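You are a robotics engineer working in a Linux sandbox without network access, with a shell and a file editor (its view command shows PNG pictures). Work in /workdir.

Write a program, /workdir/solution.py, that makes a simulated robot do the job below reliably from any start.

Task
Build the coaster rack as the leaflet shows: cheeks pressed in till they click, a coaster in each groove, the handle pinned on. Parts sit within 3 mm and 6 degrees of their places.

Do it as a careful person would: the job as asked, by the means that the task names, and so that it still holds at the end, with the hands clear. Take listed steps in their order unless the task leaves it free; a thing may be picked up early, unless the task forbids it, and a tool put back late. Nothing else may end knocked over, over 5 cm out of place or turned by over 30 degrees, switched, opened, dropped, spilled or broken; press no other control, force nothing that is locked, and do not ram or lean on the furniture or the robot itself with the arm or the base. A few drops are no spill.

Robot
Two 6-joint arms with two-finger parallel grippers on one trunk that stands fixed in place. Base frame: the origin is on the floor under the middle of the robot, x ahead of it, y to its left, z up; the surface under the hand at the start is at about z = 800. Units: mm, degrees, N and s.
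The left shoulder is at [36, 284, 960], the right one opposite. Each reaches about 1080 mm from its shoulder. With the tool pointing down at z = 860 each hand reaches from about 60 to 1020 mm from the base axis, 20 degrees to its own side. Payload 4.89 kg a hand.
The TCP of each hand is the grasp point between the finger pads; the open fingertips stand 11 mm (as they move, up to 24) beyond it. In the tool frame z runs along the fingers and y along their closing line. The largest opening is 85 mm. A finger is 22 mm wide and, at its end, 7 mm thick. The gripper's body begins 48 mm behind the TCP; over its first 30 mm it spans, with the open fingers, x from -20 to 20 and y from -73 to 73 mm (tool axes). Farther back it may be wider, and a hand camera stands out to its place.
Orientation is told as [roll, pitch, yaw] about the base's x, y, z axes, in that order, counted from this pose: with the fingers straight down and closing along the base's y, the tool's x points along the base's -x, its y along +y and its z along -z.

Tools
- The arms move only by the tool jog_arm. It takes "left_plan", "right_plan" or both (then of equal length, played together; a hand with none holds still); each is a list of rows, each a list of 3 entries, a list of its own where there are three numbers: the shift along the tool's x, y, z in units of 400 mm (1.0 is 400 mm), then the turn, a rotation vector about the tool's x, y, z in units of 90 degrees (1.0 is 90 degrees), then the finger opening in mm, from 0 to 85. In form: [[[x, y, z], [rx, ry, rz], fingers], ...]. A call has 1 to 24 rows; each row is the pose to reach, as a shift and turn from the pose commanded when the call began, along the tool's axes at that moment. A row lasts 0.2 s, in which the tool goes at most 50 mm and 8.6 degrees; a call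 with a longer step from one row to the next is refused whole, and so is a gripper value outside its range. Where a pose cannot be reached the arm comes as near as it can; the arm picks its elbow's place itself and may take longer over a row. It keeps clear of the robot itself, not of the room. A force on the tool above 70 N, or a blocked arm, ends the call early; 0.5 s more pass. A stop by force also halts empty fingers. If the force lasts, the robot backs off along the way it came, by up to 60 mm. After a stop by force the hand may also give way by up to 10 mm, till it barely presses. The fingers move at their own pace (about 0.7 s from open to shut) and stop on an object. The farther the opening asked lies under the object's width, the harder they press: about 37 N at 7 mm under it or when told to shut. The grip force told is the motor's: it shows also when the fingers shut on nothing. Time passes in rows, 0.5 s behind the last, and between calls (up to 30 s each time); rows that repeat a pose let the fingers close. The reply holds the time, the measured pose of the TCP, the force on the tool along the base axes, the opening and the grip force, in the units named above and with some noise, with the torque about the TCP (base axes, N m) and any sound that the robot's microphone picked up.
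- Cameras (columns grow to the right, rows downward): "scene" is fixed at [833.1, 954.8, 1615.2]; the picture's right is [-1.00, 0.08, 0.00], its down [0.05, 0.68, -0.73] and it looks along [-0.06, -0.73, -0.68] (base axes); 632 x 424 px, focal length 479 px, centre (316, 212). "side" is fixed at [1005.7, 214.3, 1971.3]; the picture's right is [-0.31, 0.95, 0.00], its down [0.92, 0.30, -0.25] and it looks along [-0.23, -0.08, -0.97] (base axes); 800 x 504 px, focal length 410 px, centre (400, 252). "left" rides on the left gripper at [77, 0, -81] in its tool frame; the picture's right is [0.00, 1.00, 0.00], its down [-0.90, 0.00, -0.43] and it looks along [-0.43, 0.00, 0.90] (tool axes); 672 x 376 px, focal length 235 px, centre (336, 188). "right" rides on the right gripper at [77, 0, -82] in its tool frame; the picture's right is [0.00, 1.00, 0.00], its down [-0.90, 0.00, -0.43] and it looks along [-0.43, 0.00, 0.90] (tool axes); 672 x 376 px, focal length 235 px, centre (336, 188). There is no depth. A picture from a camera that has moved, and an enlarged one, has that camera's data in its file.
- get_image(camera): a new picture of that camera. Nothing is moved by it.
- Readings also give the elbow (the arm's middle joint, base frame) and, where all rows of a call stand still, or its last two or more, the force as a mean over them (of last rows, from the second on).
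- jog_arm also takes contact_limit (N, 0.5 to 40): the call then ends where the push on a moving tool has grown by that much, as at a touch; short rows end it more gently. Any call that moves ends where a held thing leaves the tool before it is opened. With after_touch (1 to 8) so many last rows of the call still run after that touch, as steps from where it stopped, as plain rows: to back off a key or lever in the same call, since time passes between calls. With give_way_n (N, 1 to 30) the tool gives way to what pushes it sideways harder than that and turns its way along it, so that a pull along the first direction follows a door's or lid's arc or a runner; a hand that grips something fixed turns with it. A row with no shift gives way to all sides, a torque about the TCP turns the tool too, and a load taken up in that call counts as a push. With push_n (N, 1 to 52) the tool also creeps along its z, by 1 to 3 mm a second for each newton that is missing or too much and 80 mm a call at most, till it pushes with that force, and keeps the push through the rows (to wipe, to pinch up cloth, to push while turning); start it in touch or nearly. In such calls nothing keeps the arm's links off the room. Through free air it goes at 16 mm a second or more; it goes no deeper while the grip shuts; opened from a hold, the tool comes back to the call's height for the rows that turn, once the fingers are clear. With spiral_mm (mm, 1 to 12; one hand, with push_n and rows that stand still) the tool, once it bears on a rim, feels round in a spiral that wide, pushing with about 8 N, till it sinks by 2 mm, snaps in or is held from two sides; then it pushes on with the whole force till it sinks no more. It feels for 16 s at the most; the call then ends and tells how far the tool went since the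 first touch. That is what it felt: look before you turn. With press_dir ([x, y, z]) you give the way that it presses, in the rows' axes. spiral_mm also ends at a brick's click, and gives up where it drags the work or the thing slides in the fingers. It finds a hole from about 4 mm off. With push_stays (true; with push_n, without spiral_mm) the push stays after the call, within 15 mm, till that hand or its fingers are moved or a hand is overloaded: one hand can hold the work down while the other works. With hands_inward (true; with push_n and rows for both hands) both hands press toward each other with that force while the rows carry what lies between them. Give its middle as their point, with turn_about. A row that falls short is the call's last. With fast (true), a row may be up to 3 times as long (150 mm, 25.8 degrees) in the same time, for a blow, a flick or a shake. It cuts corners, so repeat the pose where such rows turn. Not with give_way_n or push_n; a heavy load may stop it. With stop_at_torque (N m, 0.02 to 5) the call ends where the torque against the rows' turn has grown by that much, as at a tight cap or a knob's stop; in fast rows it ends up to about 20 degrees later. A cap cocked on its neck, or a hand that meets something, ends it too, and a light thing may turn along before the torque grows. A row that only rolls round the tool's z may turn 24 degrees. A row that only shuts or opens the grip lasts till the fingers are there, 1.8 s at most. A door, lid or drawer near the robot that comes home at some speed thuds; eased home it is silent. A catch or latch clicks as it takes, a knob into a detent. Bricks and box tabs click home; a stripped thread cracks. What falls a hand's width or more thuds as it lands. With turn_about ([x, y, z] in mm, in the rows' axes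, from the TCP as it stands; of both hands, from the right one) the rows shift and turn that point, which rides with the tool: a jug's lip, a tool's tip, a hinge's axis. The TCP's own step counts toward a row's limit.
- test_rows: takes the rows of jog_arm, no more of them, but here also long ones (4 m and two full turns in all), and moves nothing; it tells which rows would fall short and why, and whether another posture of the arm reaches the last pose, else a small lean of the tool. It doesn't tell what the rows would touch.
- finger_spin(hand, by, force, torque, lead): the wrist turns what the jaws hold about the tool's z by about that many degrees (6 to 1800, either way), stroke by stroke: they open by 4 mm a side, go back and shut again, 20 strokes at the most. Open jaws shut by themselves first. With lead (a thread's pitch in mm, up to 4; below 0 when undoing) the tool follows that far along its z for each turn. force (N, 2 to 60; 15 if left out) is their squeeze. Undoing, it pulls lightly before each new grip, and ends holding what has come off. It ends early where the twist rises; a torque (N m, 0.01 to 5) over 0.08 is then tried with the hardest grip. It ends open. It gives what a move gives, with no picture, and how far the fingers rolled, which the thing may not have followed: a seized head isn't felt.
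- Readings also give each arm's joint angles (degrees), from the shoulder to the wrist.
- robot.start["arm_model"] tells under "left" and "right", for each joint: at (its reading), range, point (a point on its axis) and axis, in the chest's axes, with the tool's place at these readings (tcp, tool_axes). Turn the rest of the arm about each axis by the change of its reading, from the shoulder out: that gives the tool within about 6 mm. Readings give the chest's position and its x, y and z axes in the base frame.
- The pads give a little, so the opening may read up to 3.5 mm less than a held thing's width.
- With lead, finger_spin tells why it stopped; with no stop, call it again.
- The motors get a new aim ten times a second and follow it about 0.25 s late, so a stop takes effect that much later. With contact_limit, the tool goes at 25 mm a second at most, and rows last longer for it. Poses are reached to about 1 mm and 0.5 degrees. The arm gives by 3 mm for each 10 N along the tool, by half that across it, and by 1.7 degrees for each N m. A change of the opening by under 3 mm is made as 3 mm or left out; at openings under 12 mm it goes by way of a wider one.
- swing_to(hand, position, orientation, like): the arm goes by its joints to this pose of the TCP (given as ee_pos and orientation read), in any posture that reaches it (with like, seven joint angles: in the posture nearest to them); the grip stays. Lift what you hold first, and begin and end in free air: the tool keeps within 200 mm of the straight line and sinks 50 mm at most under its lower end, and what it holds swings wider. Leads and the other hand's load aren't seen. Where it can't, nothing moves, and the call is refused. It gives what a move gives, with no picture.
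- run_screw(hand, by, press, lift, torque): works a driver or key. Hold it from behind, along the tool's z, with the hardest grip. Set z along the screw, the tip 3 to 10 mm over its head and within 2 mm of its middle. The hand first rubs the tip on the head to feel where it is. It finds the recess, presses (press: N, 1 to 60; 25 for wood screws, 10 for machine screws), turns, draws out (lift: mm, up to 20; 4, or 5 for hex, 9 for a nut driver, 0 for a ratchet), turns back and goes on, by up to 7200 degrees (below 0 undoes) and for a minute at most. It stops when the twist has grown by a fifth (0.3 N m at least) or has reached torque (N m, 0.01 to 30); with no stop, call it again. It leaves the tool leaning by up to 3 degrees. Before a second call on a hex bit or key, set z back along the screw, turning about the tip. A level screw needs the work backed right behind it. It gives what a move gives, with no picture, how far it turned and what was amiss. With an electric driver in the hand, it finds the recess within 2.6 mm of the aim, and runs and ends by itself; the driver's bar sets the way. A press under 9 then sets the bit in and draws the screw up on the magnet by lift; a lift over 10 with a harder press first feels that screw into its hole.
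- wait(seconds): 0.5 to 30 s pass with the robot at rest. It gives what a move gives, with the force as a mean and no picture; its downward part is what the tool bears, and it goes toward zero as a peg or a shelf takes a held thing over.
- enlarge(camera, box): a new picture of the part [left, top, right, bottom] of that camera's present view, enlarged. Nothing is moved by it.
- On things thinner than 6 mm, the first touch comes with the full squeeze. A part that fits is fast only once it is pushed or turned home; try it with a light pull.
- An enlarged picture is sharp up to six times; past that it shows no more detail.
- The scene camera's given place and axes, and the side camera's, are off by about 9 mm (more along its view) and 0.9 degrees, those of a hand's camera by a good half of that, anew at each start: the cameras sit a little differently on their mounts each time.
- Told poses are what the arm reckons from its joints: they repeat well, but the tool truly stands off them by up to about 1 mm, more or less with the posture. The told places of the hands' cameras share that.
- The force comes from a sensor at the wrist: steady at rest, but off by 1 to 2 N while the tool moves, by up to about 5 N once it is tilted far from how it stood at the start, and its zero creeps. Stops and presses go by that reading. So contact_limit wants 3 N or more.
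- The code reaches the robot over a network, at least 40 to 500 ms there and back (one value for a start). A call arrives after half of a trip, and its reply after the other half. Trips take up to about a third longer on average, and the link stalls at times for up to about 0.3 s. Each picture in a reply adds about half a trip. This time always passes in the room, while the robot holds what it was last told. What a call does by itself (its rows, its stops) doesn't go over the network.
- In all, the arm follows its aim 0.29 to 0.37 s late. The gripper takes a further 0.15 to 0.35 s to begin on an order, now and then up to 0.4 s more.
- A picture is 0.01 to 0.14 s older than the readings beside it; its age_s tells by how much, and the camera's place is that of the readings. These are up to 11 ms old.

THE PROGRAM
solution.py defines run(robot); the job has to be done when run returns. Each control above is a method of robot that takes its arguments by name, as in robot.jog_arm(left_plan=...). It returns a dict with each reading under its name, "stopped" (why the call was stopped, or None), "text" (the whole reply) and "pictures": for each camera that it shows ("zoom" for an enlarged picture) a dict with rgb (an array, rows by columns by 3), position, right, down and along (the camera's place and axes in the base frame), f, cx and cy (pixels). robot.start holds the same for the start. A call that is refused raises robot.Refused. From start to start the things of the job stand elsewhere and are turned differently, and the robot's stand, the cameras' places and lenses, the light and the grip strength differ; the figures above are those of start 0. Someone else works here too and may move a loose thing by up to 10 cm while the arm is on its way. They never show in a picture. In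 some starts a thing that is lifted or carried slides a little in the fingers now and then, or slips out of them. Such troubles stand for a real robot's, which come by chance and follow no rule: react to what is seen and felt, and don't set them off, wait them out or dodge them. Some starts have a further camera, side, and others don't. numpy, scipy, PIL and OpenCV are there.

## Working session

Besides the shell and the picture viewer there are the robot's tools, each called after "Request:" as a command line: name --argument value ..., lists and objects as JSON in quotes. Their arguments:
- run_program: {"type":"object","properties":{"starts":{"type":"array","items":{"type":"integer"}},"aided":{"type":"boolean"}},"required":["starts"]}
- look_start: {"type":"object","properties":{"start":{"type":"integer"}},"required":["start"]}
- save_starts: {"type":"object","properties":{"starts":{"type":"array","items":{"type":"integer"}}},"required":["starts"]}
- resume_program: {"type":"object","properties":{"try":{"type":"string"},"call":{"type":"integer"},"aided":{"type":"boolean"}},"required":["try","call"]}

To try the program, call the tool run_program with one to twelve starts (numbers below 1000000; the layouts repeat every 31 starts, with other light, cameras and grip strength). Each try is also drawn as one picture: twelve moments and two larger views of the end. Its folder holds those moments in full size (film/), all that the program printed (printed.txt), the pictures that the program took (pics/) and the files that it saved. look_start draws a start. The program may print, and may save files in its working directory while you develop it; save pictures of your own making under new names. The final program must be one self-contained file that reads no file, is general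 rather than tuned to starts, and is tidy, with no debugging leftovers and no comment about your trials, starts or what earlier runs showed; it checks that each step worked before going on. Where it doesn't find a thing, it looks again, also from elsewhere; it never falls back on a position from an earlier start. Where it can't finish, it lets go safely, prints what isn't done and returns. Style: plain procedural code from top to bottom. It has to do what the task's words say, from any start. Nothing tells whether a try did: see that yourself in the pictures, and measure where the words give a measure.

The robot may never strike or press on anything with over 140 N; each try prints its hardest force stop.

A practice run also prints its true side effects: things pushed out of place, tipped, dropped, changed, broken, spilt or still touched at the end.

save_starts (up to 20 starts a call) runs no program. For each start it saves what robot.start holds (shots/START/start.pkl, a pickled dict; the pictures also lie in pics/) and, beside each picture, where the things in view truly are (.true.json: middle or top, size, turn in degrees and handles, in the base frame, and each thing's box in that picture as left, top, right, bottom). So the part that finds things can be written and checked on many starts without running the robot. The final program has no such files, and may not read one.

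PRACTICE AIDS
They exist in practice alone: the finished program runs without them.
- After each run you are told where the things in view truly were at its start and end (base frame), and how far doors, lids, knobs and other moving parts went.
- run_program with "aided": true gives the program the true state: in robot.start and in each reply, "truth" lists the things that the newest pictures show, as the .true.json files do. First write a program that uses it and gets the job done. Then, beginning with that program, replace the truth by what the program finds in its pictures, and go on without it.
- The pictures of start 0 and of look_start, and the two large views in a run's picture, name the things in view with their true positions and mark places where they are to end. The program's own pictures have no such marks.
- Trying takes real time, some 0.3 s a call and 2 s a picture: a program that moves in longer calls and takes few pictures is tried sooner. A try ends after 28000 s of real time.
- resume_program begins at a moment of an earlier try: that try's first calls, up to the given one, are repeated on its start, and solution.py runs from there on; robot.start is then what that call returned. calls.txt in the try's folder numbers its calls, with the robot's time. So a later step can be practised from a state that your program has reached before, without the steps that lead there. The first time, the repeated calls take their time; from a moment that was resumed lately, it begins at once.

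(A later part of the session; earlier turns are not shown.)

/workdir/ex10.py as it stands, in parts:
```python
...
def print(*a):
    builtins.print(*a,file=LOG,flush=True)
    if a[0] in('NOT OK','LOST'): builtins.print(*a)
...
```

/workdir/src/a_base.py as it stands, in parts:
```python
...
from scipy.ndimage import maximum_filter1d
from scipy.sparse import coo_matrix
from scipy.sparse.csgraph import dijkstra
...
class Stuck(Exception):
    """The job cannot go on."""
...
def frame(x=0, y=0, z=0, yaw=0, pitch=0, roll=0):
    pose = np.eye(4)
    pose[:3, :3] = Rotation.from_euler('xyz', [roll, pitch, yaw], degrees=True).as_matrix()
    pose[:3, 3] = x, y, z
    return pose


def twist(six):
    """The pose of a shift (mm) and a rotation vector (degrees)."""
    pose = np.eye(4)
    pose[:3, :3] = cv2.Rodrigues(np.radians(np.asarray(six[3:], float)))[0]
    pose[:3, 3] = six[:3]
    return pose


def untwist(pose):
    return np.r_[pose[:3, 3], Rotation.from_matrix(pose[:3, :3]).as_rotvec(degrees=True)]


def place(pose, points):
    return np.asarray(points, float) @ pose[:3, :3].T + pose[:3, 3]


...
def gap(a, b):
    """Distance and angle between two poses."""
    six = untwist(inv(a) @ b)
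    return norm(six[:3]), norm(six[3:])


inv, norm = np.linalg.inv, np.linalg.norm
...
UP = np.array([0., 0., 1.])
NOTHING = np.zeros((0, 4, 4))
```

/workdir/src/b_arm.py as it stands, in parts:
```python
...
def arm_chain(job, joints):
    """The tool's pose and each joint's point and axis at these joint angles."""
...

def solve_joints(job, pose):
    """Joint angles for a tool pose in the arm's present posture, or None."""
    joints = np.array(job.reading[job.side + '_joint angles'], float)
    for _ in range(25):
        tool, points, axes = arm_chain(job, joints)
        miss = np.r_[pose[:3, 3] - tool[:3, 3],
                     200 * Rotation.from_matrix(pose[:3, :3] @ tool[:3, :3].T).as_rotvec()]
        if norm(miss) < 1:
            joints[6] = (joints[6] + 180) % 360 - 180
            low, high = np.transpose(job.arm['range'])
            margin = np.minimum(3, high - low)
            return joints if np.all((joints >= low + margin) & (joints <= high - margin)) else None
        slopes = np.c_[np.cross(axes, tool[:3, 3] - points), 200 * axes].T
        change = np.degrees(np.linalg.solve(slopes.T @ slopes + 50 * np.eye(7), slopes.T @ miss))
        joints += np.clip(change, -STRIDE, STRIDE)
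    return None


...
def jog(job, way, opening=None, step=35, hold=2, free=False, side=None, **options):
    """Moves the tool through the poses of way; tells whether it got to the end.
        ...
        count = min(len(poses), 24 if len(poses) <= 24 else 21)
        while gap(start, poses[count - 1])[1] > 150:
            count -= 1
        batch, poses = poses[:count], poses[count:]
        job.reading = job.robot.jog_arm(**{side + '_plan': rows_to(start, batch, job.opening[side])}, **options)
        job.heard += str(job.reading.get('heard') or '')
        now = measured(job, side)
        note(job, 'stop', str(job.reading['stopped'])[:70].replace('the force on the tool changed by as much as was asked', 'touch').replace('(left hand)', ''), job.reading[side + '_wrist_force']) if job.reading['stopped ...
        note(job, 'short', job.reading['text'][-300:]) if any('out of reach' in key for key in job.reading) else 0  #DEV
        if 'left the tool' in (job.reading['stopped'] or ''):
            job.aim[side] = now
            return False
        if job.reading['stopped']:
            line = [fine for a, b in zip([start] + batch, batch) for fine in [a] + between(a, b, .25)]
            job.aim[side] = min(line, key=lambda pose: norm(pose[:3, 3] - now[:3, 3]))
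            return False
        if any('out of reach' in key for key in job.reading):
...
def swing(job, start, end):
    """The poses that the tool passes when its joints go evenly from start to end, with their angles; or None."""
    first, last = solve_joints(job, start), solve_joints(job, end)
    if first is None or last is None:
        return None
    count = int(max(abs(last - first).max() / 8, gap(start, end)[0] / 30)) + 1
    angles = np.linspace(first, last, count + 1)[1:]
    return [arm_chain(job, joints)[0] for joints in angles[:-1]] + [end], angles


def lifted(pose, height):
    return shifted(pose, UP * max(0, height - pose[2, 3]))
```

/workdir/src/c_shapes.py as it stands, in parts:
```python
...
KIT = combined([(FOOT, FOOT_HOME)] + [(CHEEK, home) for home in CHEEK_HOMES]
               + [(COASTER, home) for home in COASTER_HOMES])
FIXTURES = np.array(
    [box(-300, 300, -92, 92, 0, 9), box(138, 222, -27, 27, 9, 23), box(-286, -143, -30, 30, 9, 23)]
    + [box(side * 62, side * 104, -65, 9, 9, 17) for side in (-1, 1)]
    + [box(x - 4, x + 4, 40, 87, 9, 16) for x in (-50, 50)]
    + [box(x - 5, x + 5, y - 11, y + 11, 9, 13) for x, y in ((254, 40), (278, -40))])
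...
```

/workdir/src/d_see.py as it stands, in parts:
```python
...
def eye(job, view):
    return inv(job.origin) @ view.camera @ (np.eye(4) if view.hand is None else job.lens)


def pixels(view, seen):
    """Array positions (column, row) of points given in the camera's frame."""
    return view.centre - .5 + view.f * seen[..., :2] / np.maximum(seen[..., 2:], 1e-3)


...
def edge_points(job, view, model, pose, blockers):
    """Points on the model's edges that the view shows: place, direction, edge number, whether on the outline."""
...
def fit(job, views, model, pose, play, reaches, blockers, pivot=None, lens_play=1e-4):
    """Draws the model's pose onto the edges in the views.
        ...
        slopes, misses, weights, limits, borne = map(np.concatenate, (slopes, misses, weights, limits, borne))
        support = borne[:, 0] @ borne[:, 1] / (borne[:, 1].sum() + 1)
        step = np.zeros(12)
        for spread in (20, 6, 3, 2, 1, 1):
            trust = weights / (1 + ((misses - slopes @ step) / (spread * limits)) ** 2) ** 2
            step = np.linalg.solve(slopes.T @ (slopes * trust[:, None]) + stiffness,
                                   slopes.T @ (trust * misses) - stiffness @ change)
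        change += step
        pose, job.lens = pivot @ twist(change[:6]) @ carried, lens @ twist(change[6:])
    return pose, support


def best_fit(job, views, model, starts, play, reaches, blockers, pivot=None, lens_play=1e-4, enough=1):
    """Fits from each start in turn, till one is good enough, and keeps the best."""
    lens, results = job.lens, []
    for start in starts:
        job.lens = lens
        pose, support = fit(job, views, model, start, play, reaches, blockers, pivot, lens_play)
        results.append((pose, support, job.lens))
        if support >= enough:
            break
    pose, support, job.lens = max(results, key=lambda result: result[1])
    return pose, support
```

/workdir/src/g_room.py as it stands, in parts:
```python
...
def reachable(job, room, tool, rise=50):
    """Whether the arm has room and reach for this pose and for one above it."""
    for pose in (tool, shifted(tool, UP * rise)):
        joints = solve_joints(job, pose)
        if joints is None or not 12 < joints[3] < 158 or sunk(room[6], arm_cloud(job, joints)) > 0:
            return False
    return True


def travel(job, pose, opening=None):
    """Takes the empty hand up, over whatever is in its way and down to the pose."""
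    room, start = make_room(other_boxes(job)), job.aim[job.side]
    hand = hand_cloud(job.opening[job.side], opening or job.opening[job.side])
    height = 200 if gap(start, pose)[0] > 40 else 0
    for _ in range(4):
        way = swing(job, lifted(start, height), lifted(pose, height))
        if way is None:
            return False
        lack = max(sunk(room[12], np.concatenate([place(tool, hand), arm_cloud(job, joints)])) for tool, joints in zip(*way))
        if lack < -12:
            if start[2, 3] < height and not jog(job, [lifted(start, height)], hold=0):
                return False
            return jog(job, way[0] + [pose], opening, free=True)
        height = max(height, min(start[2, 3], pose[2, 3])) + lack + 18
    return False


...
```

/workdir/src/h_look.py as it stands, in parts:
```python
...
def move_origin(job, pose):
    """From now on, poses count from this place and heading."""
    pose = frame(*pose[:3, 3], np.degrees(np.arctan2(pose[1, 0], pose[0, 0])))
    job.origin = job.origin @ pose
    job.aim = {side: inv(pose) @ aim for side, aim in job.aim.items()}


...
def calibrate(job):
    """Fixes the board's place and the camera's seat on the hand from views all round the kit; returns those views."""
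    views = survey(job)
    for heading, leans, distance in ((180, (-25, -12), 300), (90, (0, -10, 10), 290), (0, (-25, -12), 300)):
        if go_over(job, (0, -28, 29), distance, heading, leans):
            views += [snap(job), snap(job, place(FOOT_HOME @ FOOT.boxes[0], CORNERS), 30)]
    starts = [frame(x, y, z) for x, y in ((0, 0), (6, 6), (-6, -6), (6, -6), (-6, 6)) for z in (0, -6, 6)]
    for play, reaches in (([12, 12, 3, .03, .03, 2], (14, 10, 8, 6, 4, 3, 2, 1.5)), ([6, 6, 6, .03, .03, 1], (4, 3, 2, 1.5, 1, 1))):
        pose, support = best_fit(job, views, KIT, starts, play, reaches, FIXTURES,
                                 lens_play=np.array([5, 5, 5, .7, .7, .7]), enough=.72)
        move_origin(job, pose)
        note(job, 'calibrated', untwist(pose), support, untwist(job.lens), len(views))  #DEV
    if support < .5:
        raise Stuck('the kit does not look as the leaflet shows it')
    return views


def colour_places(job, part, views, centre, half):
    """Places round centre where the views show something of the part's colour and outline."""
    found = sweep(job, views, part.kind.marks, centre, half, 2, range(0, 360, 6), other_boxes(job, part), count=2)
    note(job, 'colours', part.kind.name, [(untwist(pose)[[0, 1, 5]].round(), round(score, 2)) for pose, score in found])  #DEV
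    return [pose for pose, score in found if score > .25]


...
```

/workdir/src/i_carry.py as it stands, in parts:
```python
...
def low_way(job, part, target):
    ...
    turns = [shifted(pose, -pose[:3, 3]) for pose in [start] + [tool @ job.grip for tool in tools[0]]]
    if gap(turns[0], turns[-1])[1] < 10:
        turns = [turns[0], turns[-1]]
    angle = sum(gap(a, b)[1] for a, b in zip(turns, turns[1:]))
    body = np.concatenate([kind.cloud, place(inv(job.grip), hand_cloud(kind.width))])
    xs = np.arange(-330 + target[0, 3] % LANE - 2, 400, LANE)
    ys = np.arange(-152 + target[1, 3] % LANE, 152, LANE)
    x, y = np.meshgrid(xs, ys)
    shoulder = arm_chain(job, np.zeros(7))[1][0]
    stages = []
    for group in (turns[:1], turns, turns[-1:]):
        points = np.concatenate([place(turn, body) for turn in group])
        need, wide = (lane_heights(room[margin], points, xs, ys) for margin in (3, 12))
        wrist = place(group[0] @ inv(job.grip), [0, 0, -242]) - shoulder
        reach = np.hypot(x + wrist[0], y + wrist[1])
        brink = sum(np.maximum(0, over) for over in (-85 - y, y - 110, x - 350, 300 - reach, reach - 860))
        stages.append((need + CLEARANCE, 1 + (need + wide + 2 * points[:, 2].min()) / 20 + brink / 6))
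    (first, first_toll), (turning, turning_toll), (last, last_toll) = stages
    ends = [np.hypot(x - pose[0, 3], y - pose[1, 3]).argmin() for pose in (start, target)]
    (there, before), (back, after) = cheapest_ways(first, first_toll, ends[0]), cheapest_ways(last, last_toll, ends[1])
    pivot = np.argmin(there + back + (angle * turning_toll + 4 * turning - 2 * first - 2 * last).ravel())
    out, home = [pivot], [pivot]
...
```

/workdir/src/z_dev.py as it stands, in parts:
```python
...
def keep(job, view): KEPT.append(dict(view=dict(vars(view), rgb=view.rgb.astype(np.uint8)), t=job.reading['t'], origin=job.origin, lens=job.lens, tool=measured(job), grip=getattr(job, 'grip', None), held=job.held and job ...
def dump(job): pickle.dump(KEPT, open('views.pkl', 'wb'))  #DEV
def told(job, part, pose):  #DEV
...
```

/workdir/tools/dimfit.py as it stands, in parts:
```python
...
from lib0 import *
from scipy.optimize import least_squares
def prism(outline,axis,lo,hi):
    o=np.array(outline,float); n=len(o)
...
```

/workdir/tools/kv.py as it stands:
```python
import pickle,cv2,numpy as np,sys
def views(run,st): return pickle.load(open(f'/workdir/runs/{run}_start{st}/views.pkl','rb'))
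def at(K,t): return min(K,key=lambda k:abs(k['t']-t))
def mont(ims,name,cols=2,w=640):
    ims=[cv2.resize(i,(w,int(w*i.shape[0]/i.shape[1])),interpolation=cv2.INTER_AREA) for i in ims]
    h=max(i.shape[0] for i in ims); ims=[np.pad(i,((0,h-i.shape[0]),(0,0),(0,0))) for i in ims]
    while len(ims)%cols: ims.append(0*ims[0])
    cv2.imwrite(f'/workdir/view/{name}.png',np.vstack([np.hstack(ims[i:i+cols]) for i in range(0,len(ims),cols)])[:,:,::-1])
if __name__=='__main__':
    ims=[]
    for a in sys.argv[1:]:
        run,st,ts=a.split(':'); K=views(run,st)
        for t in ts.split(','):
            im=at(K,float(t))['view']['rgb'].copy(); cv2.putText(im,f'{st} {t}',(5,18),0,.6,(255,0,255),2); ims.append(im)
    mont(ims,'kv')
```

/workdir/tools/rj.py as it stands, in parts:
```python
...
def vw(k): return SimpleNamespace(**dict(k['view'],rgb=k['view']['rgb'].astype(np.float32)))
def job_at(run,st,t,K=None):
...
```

```bash
cd /workdir; cat > t13.py <<'E'
exec(open('tools/rj.py').read())
for st in (3,11,10,5):
    job=job_at('020',st,50); V=[vw(k) for k in job.K[1:11]]
    th=[t for t in job.K[11]['truth'] if t['name'] in('rack foot',)]
    print(st,untwist(job.lens),[place(inv(job.origin),t['centre'])-[0,-28,19] for t in th])
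    for v,k in zip(V,job.K[1:11]):
        pose,s=best_fit(job,[v],KIT,[frame(x,y) for x in(-4,0,4) for y in (-3,0,3)],[5,5,5,.1,.1,.3],(4,3,2,1.5,1,1),FIXTURES,frame(0,-28,29))
        print('  ',untwist(eye(job,v))[:3],untwist(pose),round(s,2),np.round(k['joints']))
E
python3 t13.py
```

```text
3 [ 2.1  2.5  7.5 -0.6 -0.2 -0.1] [array([ 3.1,  1.9, -1.5])]
   [-172.7  -53.4  350.6] [ 0.4 -0.2  0.   0.   0.   0.1] 0.79 [-47. -16.   0. 113.  97.  90. -47.]
   [ 37.5 -54.8 350.2] [-0.1  0.  -0.1  0.   0.   0. ] 0.87 [-17. -23.   0. 118.  95.  90. -17.]
   [178.2 -55.1 349.9] [0.1 0.  0.3 0.1 0.1 0. ] 0.84 [  6. -17.   0. 114.  97.  90.   6.]
   [317.  -56.2 350.3] [-0.2  0.1  0.   0.1  0.1 -0. ] 0.83 [ 25.  -5.   0. 104. 100.  90.  25.]
   [151.3 -37.6 279.8] [ 2.5  0.   1.9  0.   0.1 -0. ] 0.88 [  3. -25.   0. 127. 101. 115.  93.]
   [151.4 -37.6 279.8] [ 2.3  0.   1.2  0.   0.1 -0.1] 0.92 [  3. -25.   0. 127. 101. 115.  93.]
   [ -2.2 -65.  310.4] [-0.   0.1 -0.1  0.   0.   0. ] 0.88 [-24. -24.   0. 124. 100.  90. -24.]
   [ -2.2 -65.  310.4] [-0.   0.   0.1  0.  -0.  -0.1] 0.88 [-24. -24.   0. 124. 100.  90. -24.]
   [-152.1  -32.4  279. ] [ 1.1 -0.1 -1.4 -0.1  0.  -0. ] 0.85 [ -52.  -23.    0.  121.   78.   75. -145.]
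   [-152.1  -32.4  279. ] [ 1.3 -0.2 -1.4 -0.  -0.  -0.2] 0.91 [ -52.  -23.    0.  121.   78.   75. -145.]
11 [-8.1 -2.6  4.5 -0.1 -0.3  0.3] [array([-0.9, -1.6,  1. ])]
   [-171.2  -55.8  353.2] [-0.3 -0.1  0.1 -0.  -0.  -0. ] 0.75 [-51.  -1.   0. 101. 100.  90. -49.]
   [ 39.9 -47.6 353.5] [-0.2 -0.1  0.1  0.  -0.1 -0. ] 0.84 [-29. -12.   0. 110.  98.  90. -26.]
   [179.5 -43.9 353.3] [ 0.2  0.   0.1  0.   0.  -0. ] 0.81 [-10. -12.   0. 110.  99.  90.  -8.]
   [319.7 -38.6 353.3] [ 0.3 -0.1  0.3 -0.   0.1 -0. ] 0.81 [  9.  -5.   0. 104. 100.  90.  11.]
   [148.1 -11.3 279. ] [ 0.1  0.  -0.1 -0.  -0.1  0. ] 0.82 [-14. -18.   0. 125. 112. 114.  77.]
   [148.1 -11.3 279. ] [ 0.1  0.1 -0.   0.  -0.  -0. ] 0.93 [-14. -18.   0. 125. 112. 114.  77.]
   [ -0.2 -61.3 313. ] [-0.   0.1  0.1  0.  -0.1  0. ] 0.83 [-35. -11.   0. 116. 104.  90. -33.]
   [ -0.2 -61.3 313. ] [-0.1 -0.   0.3  0.   0.   0. ] 0.89 [-35. -11.   0. 116. 104.  90. -33.]
   [-166.1  -38.4  279. ] [-0.  -0.1  0.4 -0.   0.  -0.1] 0.81 [ -55.   -7.    0.  109.   82.   75. -146.]
   [-166.1  -38.4  279. ] [-0.1 -0.1  0.3  0.   0.  -0.1] 0.9 [ -55.   -7.    0.  109.   82.   75. -146.]
10 [0. 0. 0. 0. 0. 0.] [array([ 5., -7.,  0.])]
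   [-170.7  -53.   357.9] [ 0.8 -2.6 -6.   0.   0.1 -0. ] 0.86 [-50.  -0.   0. 100. 100.  90. -49.]
   [ 39.2 -53.  357.7] [ 0.4 -2.5 -4.9  0.1  0.1 -0.1] 0.88 [-28. -12.   0. 110.  98.  90. -28.]
   [179.6 -52.4 357.7] [ 0.7 -2.1 -3.7  0.1  0.1 -0. ] 0.85 [ -9. -12.   0. 110.  98.  90.  -9.]
   [319.6 -52.5 357.5] [ 0.3 -2.5 -3.3  0.   0.3 -0. ] 0.87 [ 10.  -5.   0. 105. 100.  90.  10.]
   [158.8 -27.9 284.5] [-1.3 -1.5 -2.7 -0.   0.  -0.1] 0.63 [-14. -18.   0. 125. 113. 114.  75.]
   [158.7 -27.9 284.5] [-1.4 -2.  -2.7 -0.  -0.   0.1] 0.42 [-14. -18.   0. 125. 113. 114.  75.]
   [ -0.9 -62.8 317.9] [ 0.7 -2.4 -4.9  0.1  0.1 -0. ] 0.87 [-34. -11.   0. 116. 104.  90. -34.]
   [ -0.9 -62.8 317.8] [ 0.7 -2.3 -4.9  0.   0.  -0.1] 0.91 [-34. -11.   0. 116. 104.  90. -34.]
   [-159.6  -27.4  284.8] [10.2 -2.9 -2.2  0.1 -0.  -0. ] 0.85 [ -53.   -6.    0.  109.   82.   76. -146.]
   [-159.6  -27.4  284.8] [10.1 -2.9 -2.4  0.  -0.1  0.1] 0.91 [ -53.   -6.    0.  109.   82.   76. -146.]
5 [-4.8  0.1  0.7 -0.2 -0.1  0.5] [array([-0.2, -0.3, -0.3])]
   [-171.9  -51.5  356.5] [ 0.2  0.1 -0.2  0.   0.  -0. ] 0.82 [-50.  -1.   0. 101. 100.  90. -50.]
   [ 38.3 -51.3 357.1] [ 0.   0.1 -0.1  0.  -0.  -0. ] 0.86 [-29. -13.   0. 111.  98.  90. -29.]
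   [178.1 -51.3 356.9] [-0.1 -0.   0.2  0.   0.  -0. ] 0.83 [ -9. -13.   0. 111.  98.  90.  -9.]
   [318.3 -51.6 356.7] [-0.  -0.   0.4 -0.   0.1  0. ] 0.86 [ 10.  -6.   0. 106.  99.  90.  10.]
   [151.9 -22.  283.6] [ 0.3 -0.   0.7  0.  -0.   0. ] 0.87 [-15. -19.   0. 126. 113. 114.  74.]
   [151.9 -22.  283.6] [ 0.1 -0.   0.4  0.   0.   0. ] 0.93 [-15. -19.   0. 126. 113. 114.  74.]
   [ -1.8 -61.8 316.6] [ 0.1  0.  -0.1 -0.  -0.1 -0. ] 0.85 [-34. -12.   0. 116. 105.  90. -35.]
   [ -1.8 -61.8 316.6] [ 0.1 -0.1  0.1  0.   0.  -0. ] 0.89 [-34. -12.   0. 116. 105.  90. -35.]
   [-165.1  -31.9  283. ] [ 0.1  0.  -0.3 -0.   0.  -0. ] 0.84 [ -54.   -6.    0.  109.   82.   76. -147.]
   [-165.1  -31.9  283. ] [ 0.   0.1 -0.2 -0.   0.  -0. ] 0.89 [ -54.   -6.    0.  109.   82.   76. -147.]
```

```bash
cd /workdir; grep -n " 37[0-9]\.[0-9] s\| 36[5-9]\.[0-9] s" runs/020_start3/calls.txt; cat > solution.py <<'E'
import numpy as np
def run(robot):
    s=robot.start
    print({k:v for k,v in s.items() if k not in ('pictures','text','truth','arm_model') and not k.startswith('right')})
    for d in (.02,.05,.1):
        r=robot.test_rows(left_plan=[[[d*.89,0,-d*.45],[0,0,0],0]])
        print(d,r['text'][:400], list(r))
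E
```

```text
157:157 369.5 s jog_arm
158:158 374.4 s jog_arm
159:159 374.7 s enlarge
160:160 376.2 s jog_arm
161:161 377.3 s jog_arm
162:162 377.7 s enlarge
163:163 379.2 s jog_arm
```

Request:
resume_program --try "runs/020_start3" --call 158

```text
start 3: the program ran to its end; ended at 375 s after 3 calls; force stops 0; side effects: cr coaster0 is still touched; picture: runs/021_start3/film.png
truly, at the start (base frame, mm): oiled coaster middle [395.0, 694.0, 859.0], turned -90.0 degrees; oiled coaster middle [395.0, 658.0, 859.0], turned -90.0 degrees; oiled coaster middle [395.0, 622.0, 859.0], turned -90.0 degrees; oiled coaster middle [395.0, 586.0, 859.0], turned -90.0 degrees; tusk pin middle [478.0, 228.0, 815.0], turned -166.0 degrees; tusk pin middle [501.0, 144.0, 807.0], turned 80.0 degrees; rack handle middle [506.0, 628.0, 812.0], turned -84.0 degrees; rack cheek middle [395.0, 269.0, 884.0], turned -90.0 degrees; rack cheek middle [395.0, 221.0, 884.0], turned -90.0 degrees; rack foot middle [367.0, 425.0, 819.0], turned -90.0 degrees; rack kit board middle [395.0, 425.0, 811.0], turned -90.0 degrees; pine blank middle [622.0, 547.0, 834.0], turned -88.0 degrees; pine blank middle [621.0, 547.0, 822.0], turned -88.0 degrees; cork scrap middle [657.0, -88.0, 879.0], turned -90.0 degrees; pine blank middle [622.0, 547.0, 810.0], turned -90.0 degrees; clamp pad middle [577.0, 166.0, 830.0], slid to -0.0 (shut 0.0, open 30.0)
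truly, at the end (base frame, mm): oiled coaster middle [413.0, 442.0, 887.0], turned -90.0 degrees; oiled coaster middle [368.0, 409.0, 864.0], turned -90.0 degrees; oiled coaster middle [368.0, 470.0, 864.0], turned -90.0 degrees; oiled coaster middle [368.0, 380.0, 864.0], turned -90.0 degrees; tusk pin middle [478.0, 228.0, 815.0], turned -166.0 degrees; tusk pin middle [501.0, 144.0, 807.0], turned 80.0 degrees; rack handle middle [506.0, 628.0, 812.0], turned -84.0 degrees; rack cheek middle [367.0, 504.0, 890.0], turned -90.0 degrees; rack cheek middle [367.0, 346.0, 890.0], turned -90.0 degrees; rack foot middle [367.0, 425.0, 819.0], turned -90.0 degrees; rack kit board middle [395.0, 425.0, 811.0], turned -90.0 degrees; fittings drawer middle [407.0, 343.0, 675.0], slid to 0.0 (shut 0.0, open 340.0); pine blank middle [622.0, 547.0, 834.0], turned -88.0 degrees; pine blank middle [621.0, 547.0, 822.0], turned -88.0 degrees; pine blank middle [622.0, 547.0, 810.0], turned -90.0 degrees; blue parts box middle [620.0, 605.0, 822.0], turned -90.0 degrees
truly, parts that move: clamp pad slides from 0 (shut) to 30 (open) mm: -0 at the start, -0 to -0 on the way, -0 at the end; press platen slides from 0 (shut) to 70 (open) mm: -0 at the start, -0 to -0 on the way, -0 at the end; fittings drawer slides from 0 (shut) to 340 (open) mm: 0 at the start, 0 to 0 on the way, 0 at the end
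{'stopped': None, 't': 374.4, 'left_ee_pos': [361.9, 442.6, 938.7], 'left_orientation': [-0.3, -26.5, 0.3], 'left_wrist_force': [1.4, 0.1, -0.8], 'left_wrist_torque': [-0.02, 0.18, -0.01], 'left_gripper_width': 12.0, 'left_grip_force': 23.7, 'left_joint angles': [-50.2, -51.5, 0.0, 156.2, 122.3, 69.8, -46.9], 'left_elbow': [-147.0, 160.1, 1225.0], 'left hand out of reach, approached as far as the arm can': "row 19 (row 19: the arm would meet the robot's body; short by 6.0 mm and 0.0 degrees)", "left joints allow a turn about the tool's z of": [120.0, -220.0], 'chest position': [-0.1, 0.1, 960.0], 'chest axes': [[1.0, 0.0, 0.0], [0.0, 1.0, 0.0], [0.0, 0.0, 1.0]]}
0.02 left hand would fall short: row 1 (row 1: the arm would meet the robot's body; short by 8.0 mm and 0.0 degrees; no clear posture reaches the last pose from here; it does with the tool turned by [-13.0, 0.0, -7.0] degrees about the base axes) ['stopped', 'text', 'left hand would fall short', 'pictures']
0.05 left hand would fall short: row 1 (row 1: the arm would meet the robot's body; short by 20.0 mm and 0.0 degrees; no clear posture reaches the last pose from here; it does with the tool turned by [-10.0, 11.0, -5.0] degrees about the base axes) ['stopped', 'text', 'left hand would fall short', 'pictures']
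0.1 left hand would fall short: row 1 (row 1: the arm would meet the robot's body; short by 40.0 mm and 0.0 degrees; no clear posture reaches the last pose from here; it does with the tool turned by [-10.0, 11.0, -5.0] degrees about the base axes) ['stopped', 'text', 'left hand would fall short', 'pictures']
```

```bash
cd /workdir; cp -r src src_v1; python3 - <<'E'
def sub(p,old,new,cnt=1):
    s=open(p).read()
    assert old in s,(p,old)
    open(p,'w').write(s.replace(old,new,cnt))
def cut(p,a,b,new):
    s=open(p).read(); i=s.index(a); j=s.index(b,i) if b else len(s)
    open(p,'w').write(s[:i]+new+s[j:])
sub('src/a_base.py','from scipy.sparse import coo','from scipy.optimize import least_squares\nfrom scipy.sparse import coo')
sub('src/b_arm.py',"""            return joints if np.all((joints >= low + margin) & (joints <= high - margin)) else None""",
"""            easy = np.all((joints >= low + margin) & (joints <= high - margin)) and 12 < joints[3] < 151
            return joints if easy else None""")
sub('src/b_arm.py',"job.reading['text'][-300:]) if","[v for k, v in job.reading.items() if 'out of reach' in k], job.reading['left_joint angles']) if")
sub('src/b_arm.py','''    first, last = solve_joints(job, start), solve_joints(job, end)
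''','''    first, last = solve_joints(job, start, 5), solve_joints(job, end)
''')
sub('src/b_arm.py','def solve_joints(job, pose):\n    """Joint angles for a tool pose in the arm\'s present posture, or None."""','def solve_joints(job, pose, leeway=0):\n    """Joint angles for a tool pose in the arm\'s present posture, its elbow neither straight nor folded; or None."""')
sub('src/b_arm.py','12 < joints[3] < 151','12 - 2 * leeway < joints[3] < 151 + 2 * leeway')
s=open('src/b_arm.py').read()
s+='''

def shoulder(job):
    return place(inv(job.origin) @ job.chest, job.arm['point'][0])


def raised(job, pose, height):
    """The pose lifted to the height, and leaning as far as the arm's reach asks."""
    high = lifted(pose, height)
    axis = np.cross(UP, shoulder(job) - pose[:3, 3])
    for lean in (0, 5, -5, 10, -10, 16, -16, 24, 32):
        leaning = high @ twist([0, 0, 0, *high[:3, :3].T @ axis * lean / norm(axis)])
        if solve_joints(job, leaning, -2) is not None:
            return leaning
    return high
'''
open('src/b_arm.py','w').write(s)
sub('src/g_room.py',"if joints is None or not 12 < joints[3] < 158 or sunk","if joints is None or sunk")
cut('src/g_room.py',"        way = swing(job, lifted(start, height), lifted(pose, height))","        if way is None","""        first, last = (raised(job, end, height) if end[2, 3] < height else end for end in (start, pose))
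        way = swing(job, first, last)
""")
sub('src/g_room.py',"not jog(job, [lifted(start, height)], hold=0)","not jog(job, [first], hold=0)")
sub('src/i_carry.py',"    shoulder = arm_chain(job, np.zeros(7))[1][0]\n","")
sub('src/i_carry.py',"[0, 0, -242]) - shoulder","[0, 0, -242]) - shoulder(job)")

cut('src/h_look.py',"    starts = [frame(x, y, z) for x, y in ((0, 0), (6, 6)","def colour_places","""    starts = [frame(x, y) for x, y in ((0, 0), (5, 0), (-5, 0), (10, 6), (-10, -6), (-10, 6), (10, -6), (18, 0), (-18, 0))]
    sightings = []
    for view in views:
        pose, support = best_fit(job, [view], KIT, starts, [12, 12, 12, .7, .7, 2], (14, 8, 6, 4, 3, 2, 1.5, 1),
                                 FIXTURES, FOOT_HOME, enough=.8)
        note(job, 'sighting', untwist(pose), support)  #DEV
        if support > .6:
            points = edge_points(job, view, KIT, pose, FIXTURES)[0]
            points = points[::len(points) // 40 + 1]
            sightings.append((view, points, pixels(view, place(inv(eye(job, view)) @ pose, points))))
    play, lens_play = np.array([12, 12, 8, .03, .03, 2]), np.array([5, 5, 5, .7, .7, .7])

    def misses(change):
        board, lens = twist(change[:6] * play), twist(change[6:] * lens_play)
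        return np.concatenate([(pixels(view, place(inv(eye(job, view) @ lens) @ board, points)) - spots).ravel()
                               * 250 / view.f for view, points, spots in sightings] + [change])

    change = least_squares(misses, np.zeros(12), loss='soft_l1').x
    job.lens = job.lens @ twist(change[6:] * lens_play)
    pose, support = fit(job, views, KIT, twist(change[:6] * play), play, (2, 1.5, 1, 1), FIXTURES, lens_play=lens_play)
    move_origin(job, pose)
    note(job, 'calibrated', untwist(pose), support, untwist(job.lens), len(views))  #DEV
    if support < .5:
        raise Stuck('the kit does not look as the leaflet shows it')
    return views


""")
sub('src/d_see.py',"pivot=None, lens_play=1e-4, enough=1):","pivot=None, enough=1):")
cut('src/d_see.py',"    lens, results = job.lens, []",None,"""    results = []
    for start in starts:
        results.append(fit(job, views, model, start, play, reaches, blockers, pivot))
        if results[-1][1] >= enough:
            break
    return max(results, key=lambda result: result[1])
""")
sub('src/d_see.py',"        pose, job.lens = pivot @ twist(change[:6]) @ carried, lens @ twist(change[6:])","        pose = pivot @ twist(change[:6]) @ carried\n        job.lens = lens @ twist(change[6:])")
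sub('src/z_dev.py',"def dump(job): pickle.dump(KEPT, open('views.pkl', 'wb'))","def dump(job): pickle.dump(KEPT, open('views.pkl', 'wb')); pickle.dump(dict(job.robot.start), open('start.pkl', 'wb'))")
E
cat > t12.py <<'E'
exec(open('tools/rj.py').read())
import time
def note(job,*a):
    if a[0]=='sighting': print(round(a[2],2),end=' ')
    else: print(*a[1:],end=' ')
for st in range(1,13):
    K=views('020',st); job=job_at('020',st,0,K); job.origin=K[1]['origin']; V=[vw(k) for k in K[1:11]]; t=time.time()
    survey=lambda job:V; go_over=lambda *a:False
    calibrate(job); k=K[11]
    th=[t for t in k['truth'] if t['name']=='rack cheek']
    print(st,np.mean([place(inv(job.origin),t['centre']) for t in th],0)-[180,0,84],round(time.time()-t))
E
python3 t12.py
```

```text
0.82 0.87 0.83 0.85 0.88 0.96 0.86 0.92 0.86 0.92 [ 4.4  3.7 -0.4 -0.  -0.  -0. ] 0.8584628356485448 [-0.3  2.6  6.4  0.3 -0.1  0.2] 10 1 [-0.2  1.2  0.4] 1
0.8 0.84 0.8 0.86 0.86 0.91 0.85 0.92 0.8 0.9 [-9.   1.6 -0.4 -0.  -0.   0. ] 0.8454595840014258 [ 4.4 -1.6  8.5 -0.   1.1 -0.6] 10 2 [ 0.3 -0.3  0.4] 2
0.79 0.87 0.84 0.83 0.89 0.93 0.67 0.88 0.86 0.92 [-0.2  6.1  1.5  0.   0.   0.2] 0.7915182539900543 [ 2.2  2.5  7.5 -0.6 -0.2 -0.1] 10 3 [ 3.2  1.2 -1.5] 1
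0.86 0.89 0.85 0.87 0.9 0.93 0.88 0.9 0.87 0.93 [ 6.9 -7.3 -1.1 -0.  -0.  -0. ] 0.8726140878822486 [-5.8 -8.7 -1.5  0.3  0.2  0.1] 10 4 [-0.  -1.   1.1] 1
0.82 0.86 0.83 0.86 0.87 0.93 0.84 0.9 0.83 0.89 [ 7.2 -0.7  0.3 -0.   0.   0. ] 0.8498068420641663 [-4.8  0.1  0.7 -0.2 -0.1  0.5] 10 5 [-0.2 -0.3 -0.3] 1
0.85 0.88 0.83 0.84 0.88 0.94 0.87 0.9 0.86 0.92 [ 8.   4.2 -0.7 -0.  -0.   0. ] 0.8625516494612495 [-5.   1.1 -0.5  0.1 -0.3  0.3] 10 6 [-0.9 -0.1  0.7] 1
0.76 0.83 0.79 0.8 0.83 0.88 0.82 0.9 0.81 0.9 [ 2.2  4.8 -0.5  0.   0.  -0. ] 0.8102062426697405 [ 1.2 -0.9  3.9 -0.1 -0.4  0. ] 10 7 [ 0.1 -0.7  0.5] 1
0.84 0.88 0.82 0.86 0.9 0.93 0.86 0.92 0.89 0.92 [ 6.4  1.5 -1.   0.   0.  -0. ] 0.8692323666770747 [-2.   1.   6.9 -0.   0.2 -0.5] 10 8 [0.6 0.6 1. ] 1
0.84 0.85 0.8 0.86 0.87 0.91 0.86 0.91 0.8 0.9 [ 0.2  1.9 -1.1 -0.  -0.  -0. ] 0.8343352394472676 [-0.8 -2.1 -4.2 -0.1  0.   0.2] 10 9 [-0.8 -1.1  1.1] 1
0.86 0.88 0.87 0.87 0.93 0.92 0.87 0.91 0.87 0.91 [ 4.5 -6.7 -0.3  0.  -0.1 -0. ] 0.8714685826703118 [-2.3 -1.5 -5.9  0.1 -0.2 -0.1] 10 10 [ 0.5 -0.2  0.3] 1
0.75 0.84 0.81 0.81 0.82 0.91 0.83 0.9 0.81 0.89 [10.8 -2.8 -1.   0.   0.  -2. ] 0.8231842916836892 [-8.1 -2.7  4.5 -0.1 -0.3  0.3] 10 11 [-0.9 -1.6  1. ] 2
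0.8 0.84 0.79 0.85 0.88 0.92 0.86 0.9 0.8 0.9 [-0.3  2.6 -0.5  0.   0.   0. ] 0.8454955387987573 [ 0.5  0.8 -1.6  0.1  0.1 -0.1] 10 12 [ 0.3 -0.2  0.5] 1
```

```bash
cd /workdir; cat > tools/ed.py <<'E'
def sub(p,old,new,cnt=1):
    p='/workdir/src/'+[f for f in __import__('os').listdir('/workdir/src') if f.startswith(p)][0]
    s=open(p).read()
    assert old in s,(p,old)
    open(p,'w').write(s.replace(old,new,cnt))
def cut(p,a,b,new):
    p='/workdir/src/'+[f for f in __import__('os').listdir('/workdir/src') if f.startswith(p)][0]
    s=open(p).read(); i=s.index(a); j=s.index(b,i) if b else len(s)
    open(p,'w').write(s[:i]+new+s[j:])
E
cat > t14.py <<'E'
exec(open('tools/rj.py').read())
import time
rows=[]
for st in (2,3,4,5,6,7,8,9,12):
    K=views('020',st); n=0
    for k in K:
        if k['held'] is None: continue
        job=job_at('020',st,k['t'],K); job.k=k; part=job.parts[k['held']]; kind=part.kind
        if kind.name!='cheek': continue
        v=vw(k); pose=k['tool']@k['grip']; pads=k['tool']@frame(z=18)
        tr=min((place(inv(job.origin),t['centre']) for t in k['truth'] if t['name']=='rack cheek'),key=lambda c:norm(c-pose[:3,3]))
        ft=[place(inv(job.origin),t['centre'])-[0,-28,19] for t in k['truth'] if t['name']=='rack foot'][0]
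        a=fit(job,[v],kind.shape,pose,[1.2,1,1.2,.8,1,.4],(2.5,2,1.5,1,.7),NOTHING,pads)
        sts=[pads@frame(0,0,dz,pitch=p)@inv(pads)@pose for dz in (0,2.5) for p in (0,-1,1)]
        b=best_fit(job,[v],kind.shape,sts,[1.2,1.5,1.2,.8,1,.4],(2,1.2,.8,.6),NOTHING,pads)
        n+=1
        if gap(a[0],b[0])[0]>.5 or b[1]<.82: print(st,round(k['t']),'a',tr-ft-a[0][:3,3],round(a[1],2),'b',tr-ft-b[0][:3,3],round(b[1],2),untwist(inv(pads)@b[0]@inv(pose)@pads))
E
python3 t14.py
```

```text
2 86 a [ 0.1  2.  -0.1] 0.79 b [0.  0.2 0.1] 0.88 [-0.3 -0.1  0.  -0.  -0.3  0. ]
2 110 a [0.9 1.2 0.1] 0.8 b [ 0.5 -0.2  0.3] 0.88 [-0.3  0.2 -0.  -0.  -0.1  0. ]
2 134 a [ 1.   0.7 -0.1] 0.83 b [ 0.8 -0.2  0.1] 0.86 [-0.3  0.2  0.1  0.1  0.   0. ]
2 186 a [ 0.8  1.2 -0.5] 0.75 b [ 0.8 -0.9 -0.1] 0.87 [-0.2  0.5  0.6 -0.  -0.3  0. ]
3 81 a [0.1 0.1 0.6] 0.82 b [-0.1  0.3  0.1] 0.58 [ 0.   1.7 -0.2  0.1 -0.3  0.2]
3 87 a [-0.5  0.3 -0.7] 0.81 b [-1.   0.1 -0. ] 0.6 [-0.4  1.   0.4 -0.4 -0.3  0.2]
3 92 a [-0.   0.7 -0.2] 0.83 b [-0.3  1.2 -1.2] 0.58 [ 0.5  1.1 -1.1 -0.2 -0.4  0.2]
3 104 a [-0.5  0.  -0.3] 0.83 b [-0.9  0.2 -0.5] 0.58 [ 0.2  1.  -0.  -0.4 -0.2  0.2]
3 110 a [ 0.   0.7 -0.3] 0.83 b [-0.5  0.6 -0.2] 0.58 [ 0.1  1.1 -0.2 -0.3 -0.4  0.1]
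3 116 a [ 0.5  2.6 -2.4] 0.56 b [ 0.4  1.1 -2. ] 0.59 [ 1.1  1.5 -1.4 -0.4 -0.7  0.3]
3 138 a [ 0.1  1.  -0.4] 0.77 b [ 0.2  0.2 -0.5] 0.86 [ 0.1  0.  -0.9  0.1 -0.1 -0. ]
5 80 a [  1.    2.2 -11.8] 0.62 b [  1.    2.3 -12. ] 0.62 [ 0.   0.1 -1.8  0.4 -0.2 -0.5]
5 92 a [ 1.  -0.1  0.1] 0.78 b [ 1.  -0.1  0. ] 0.79 [ 0.6  0.1 -0.5  0.1 -0.1 -0.2]
5 104 a [ 0.9 -0.6 -0.4] 0.79 b [ 0.9 -0.6 -0.5] 0.79 [ 0.2 -0.1 -0.6  0.1 -0.1  0.1]
5 110 a [ 0.4 -0.3 -0.2] 0.81 b [ 0.4 -0.4  0. ] 0.81 [ 0.   0.1  0.1 -0.  -0.   0.1]
5 140 a [  0.1   1.7 -12.8] 0.55 b [  0.3   1.7 -10.4] 0.57 [ 0.9 -0.7  2.7  1.8  0.1 -0.3]
7 68 a [ 0.1  0.1 -3.7] 0.71 b [ 0.2 -0.2  0. ] 0.89 [-0.3 -0.2  3.7 -0.3 -0.4  0. ]
7 74 a [-0.3  1.  -9.7] 0.59 b [-0.4  0.9 -4.6] 0.63 [ 1.1  0.3  2.8 -0.2  0.2 -0.1]
12 106 a [-0.1  1.6 -0.3] 0.76 b [-0.5 -0.9 -0.3] 0.9 [-0.3  0.2  0.2 -0.1 -0.3  0.1]
```

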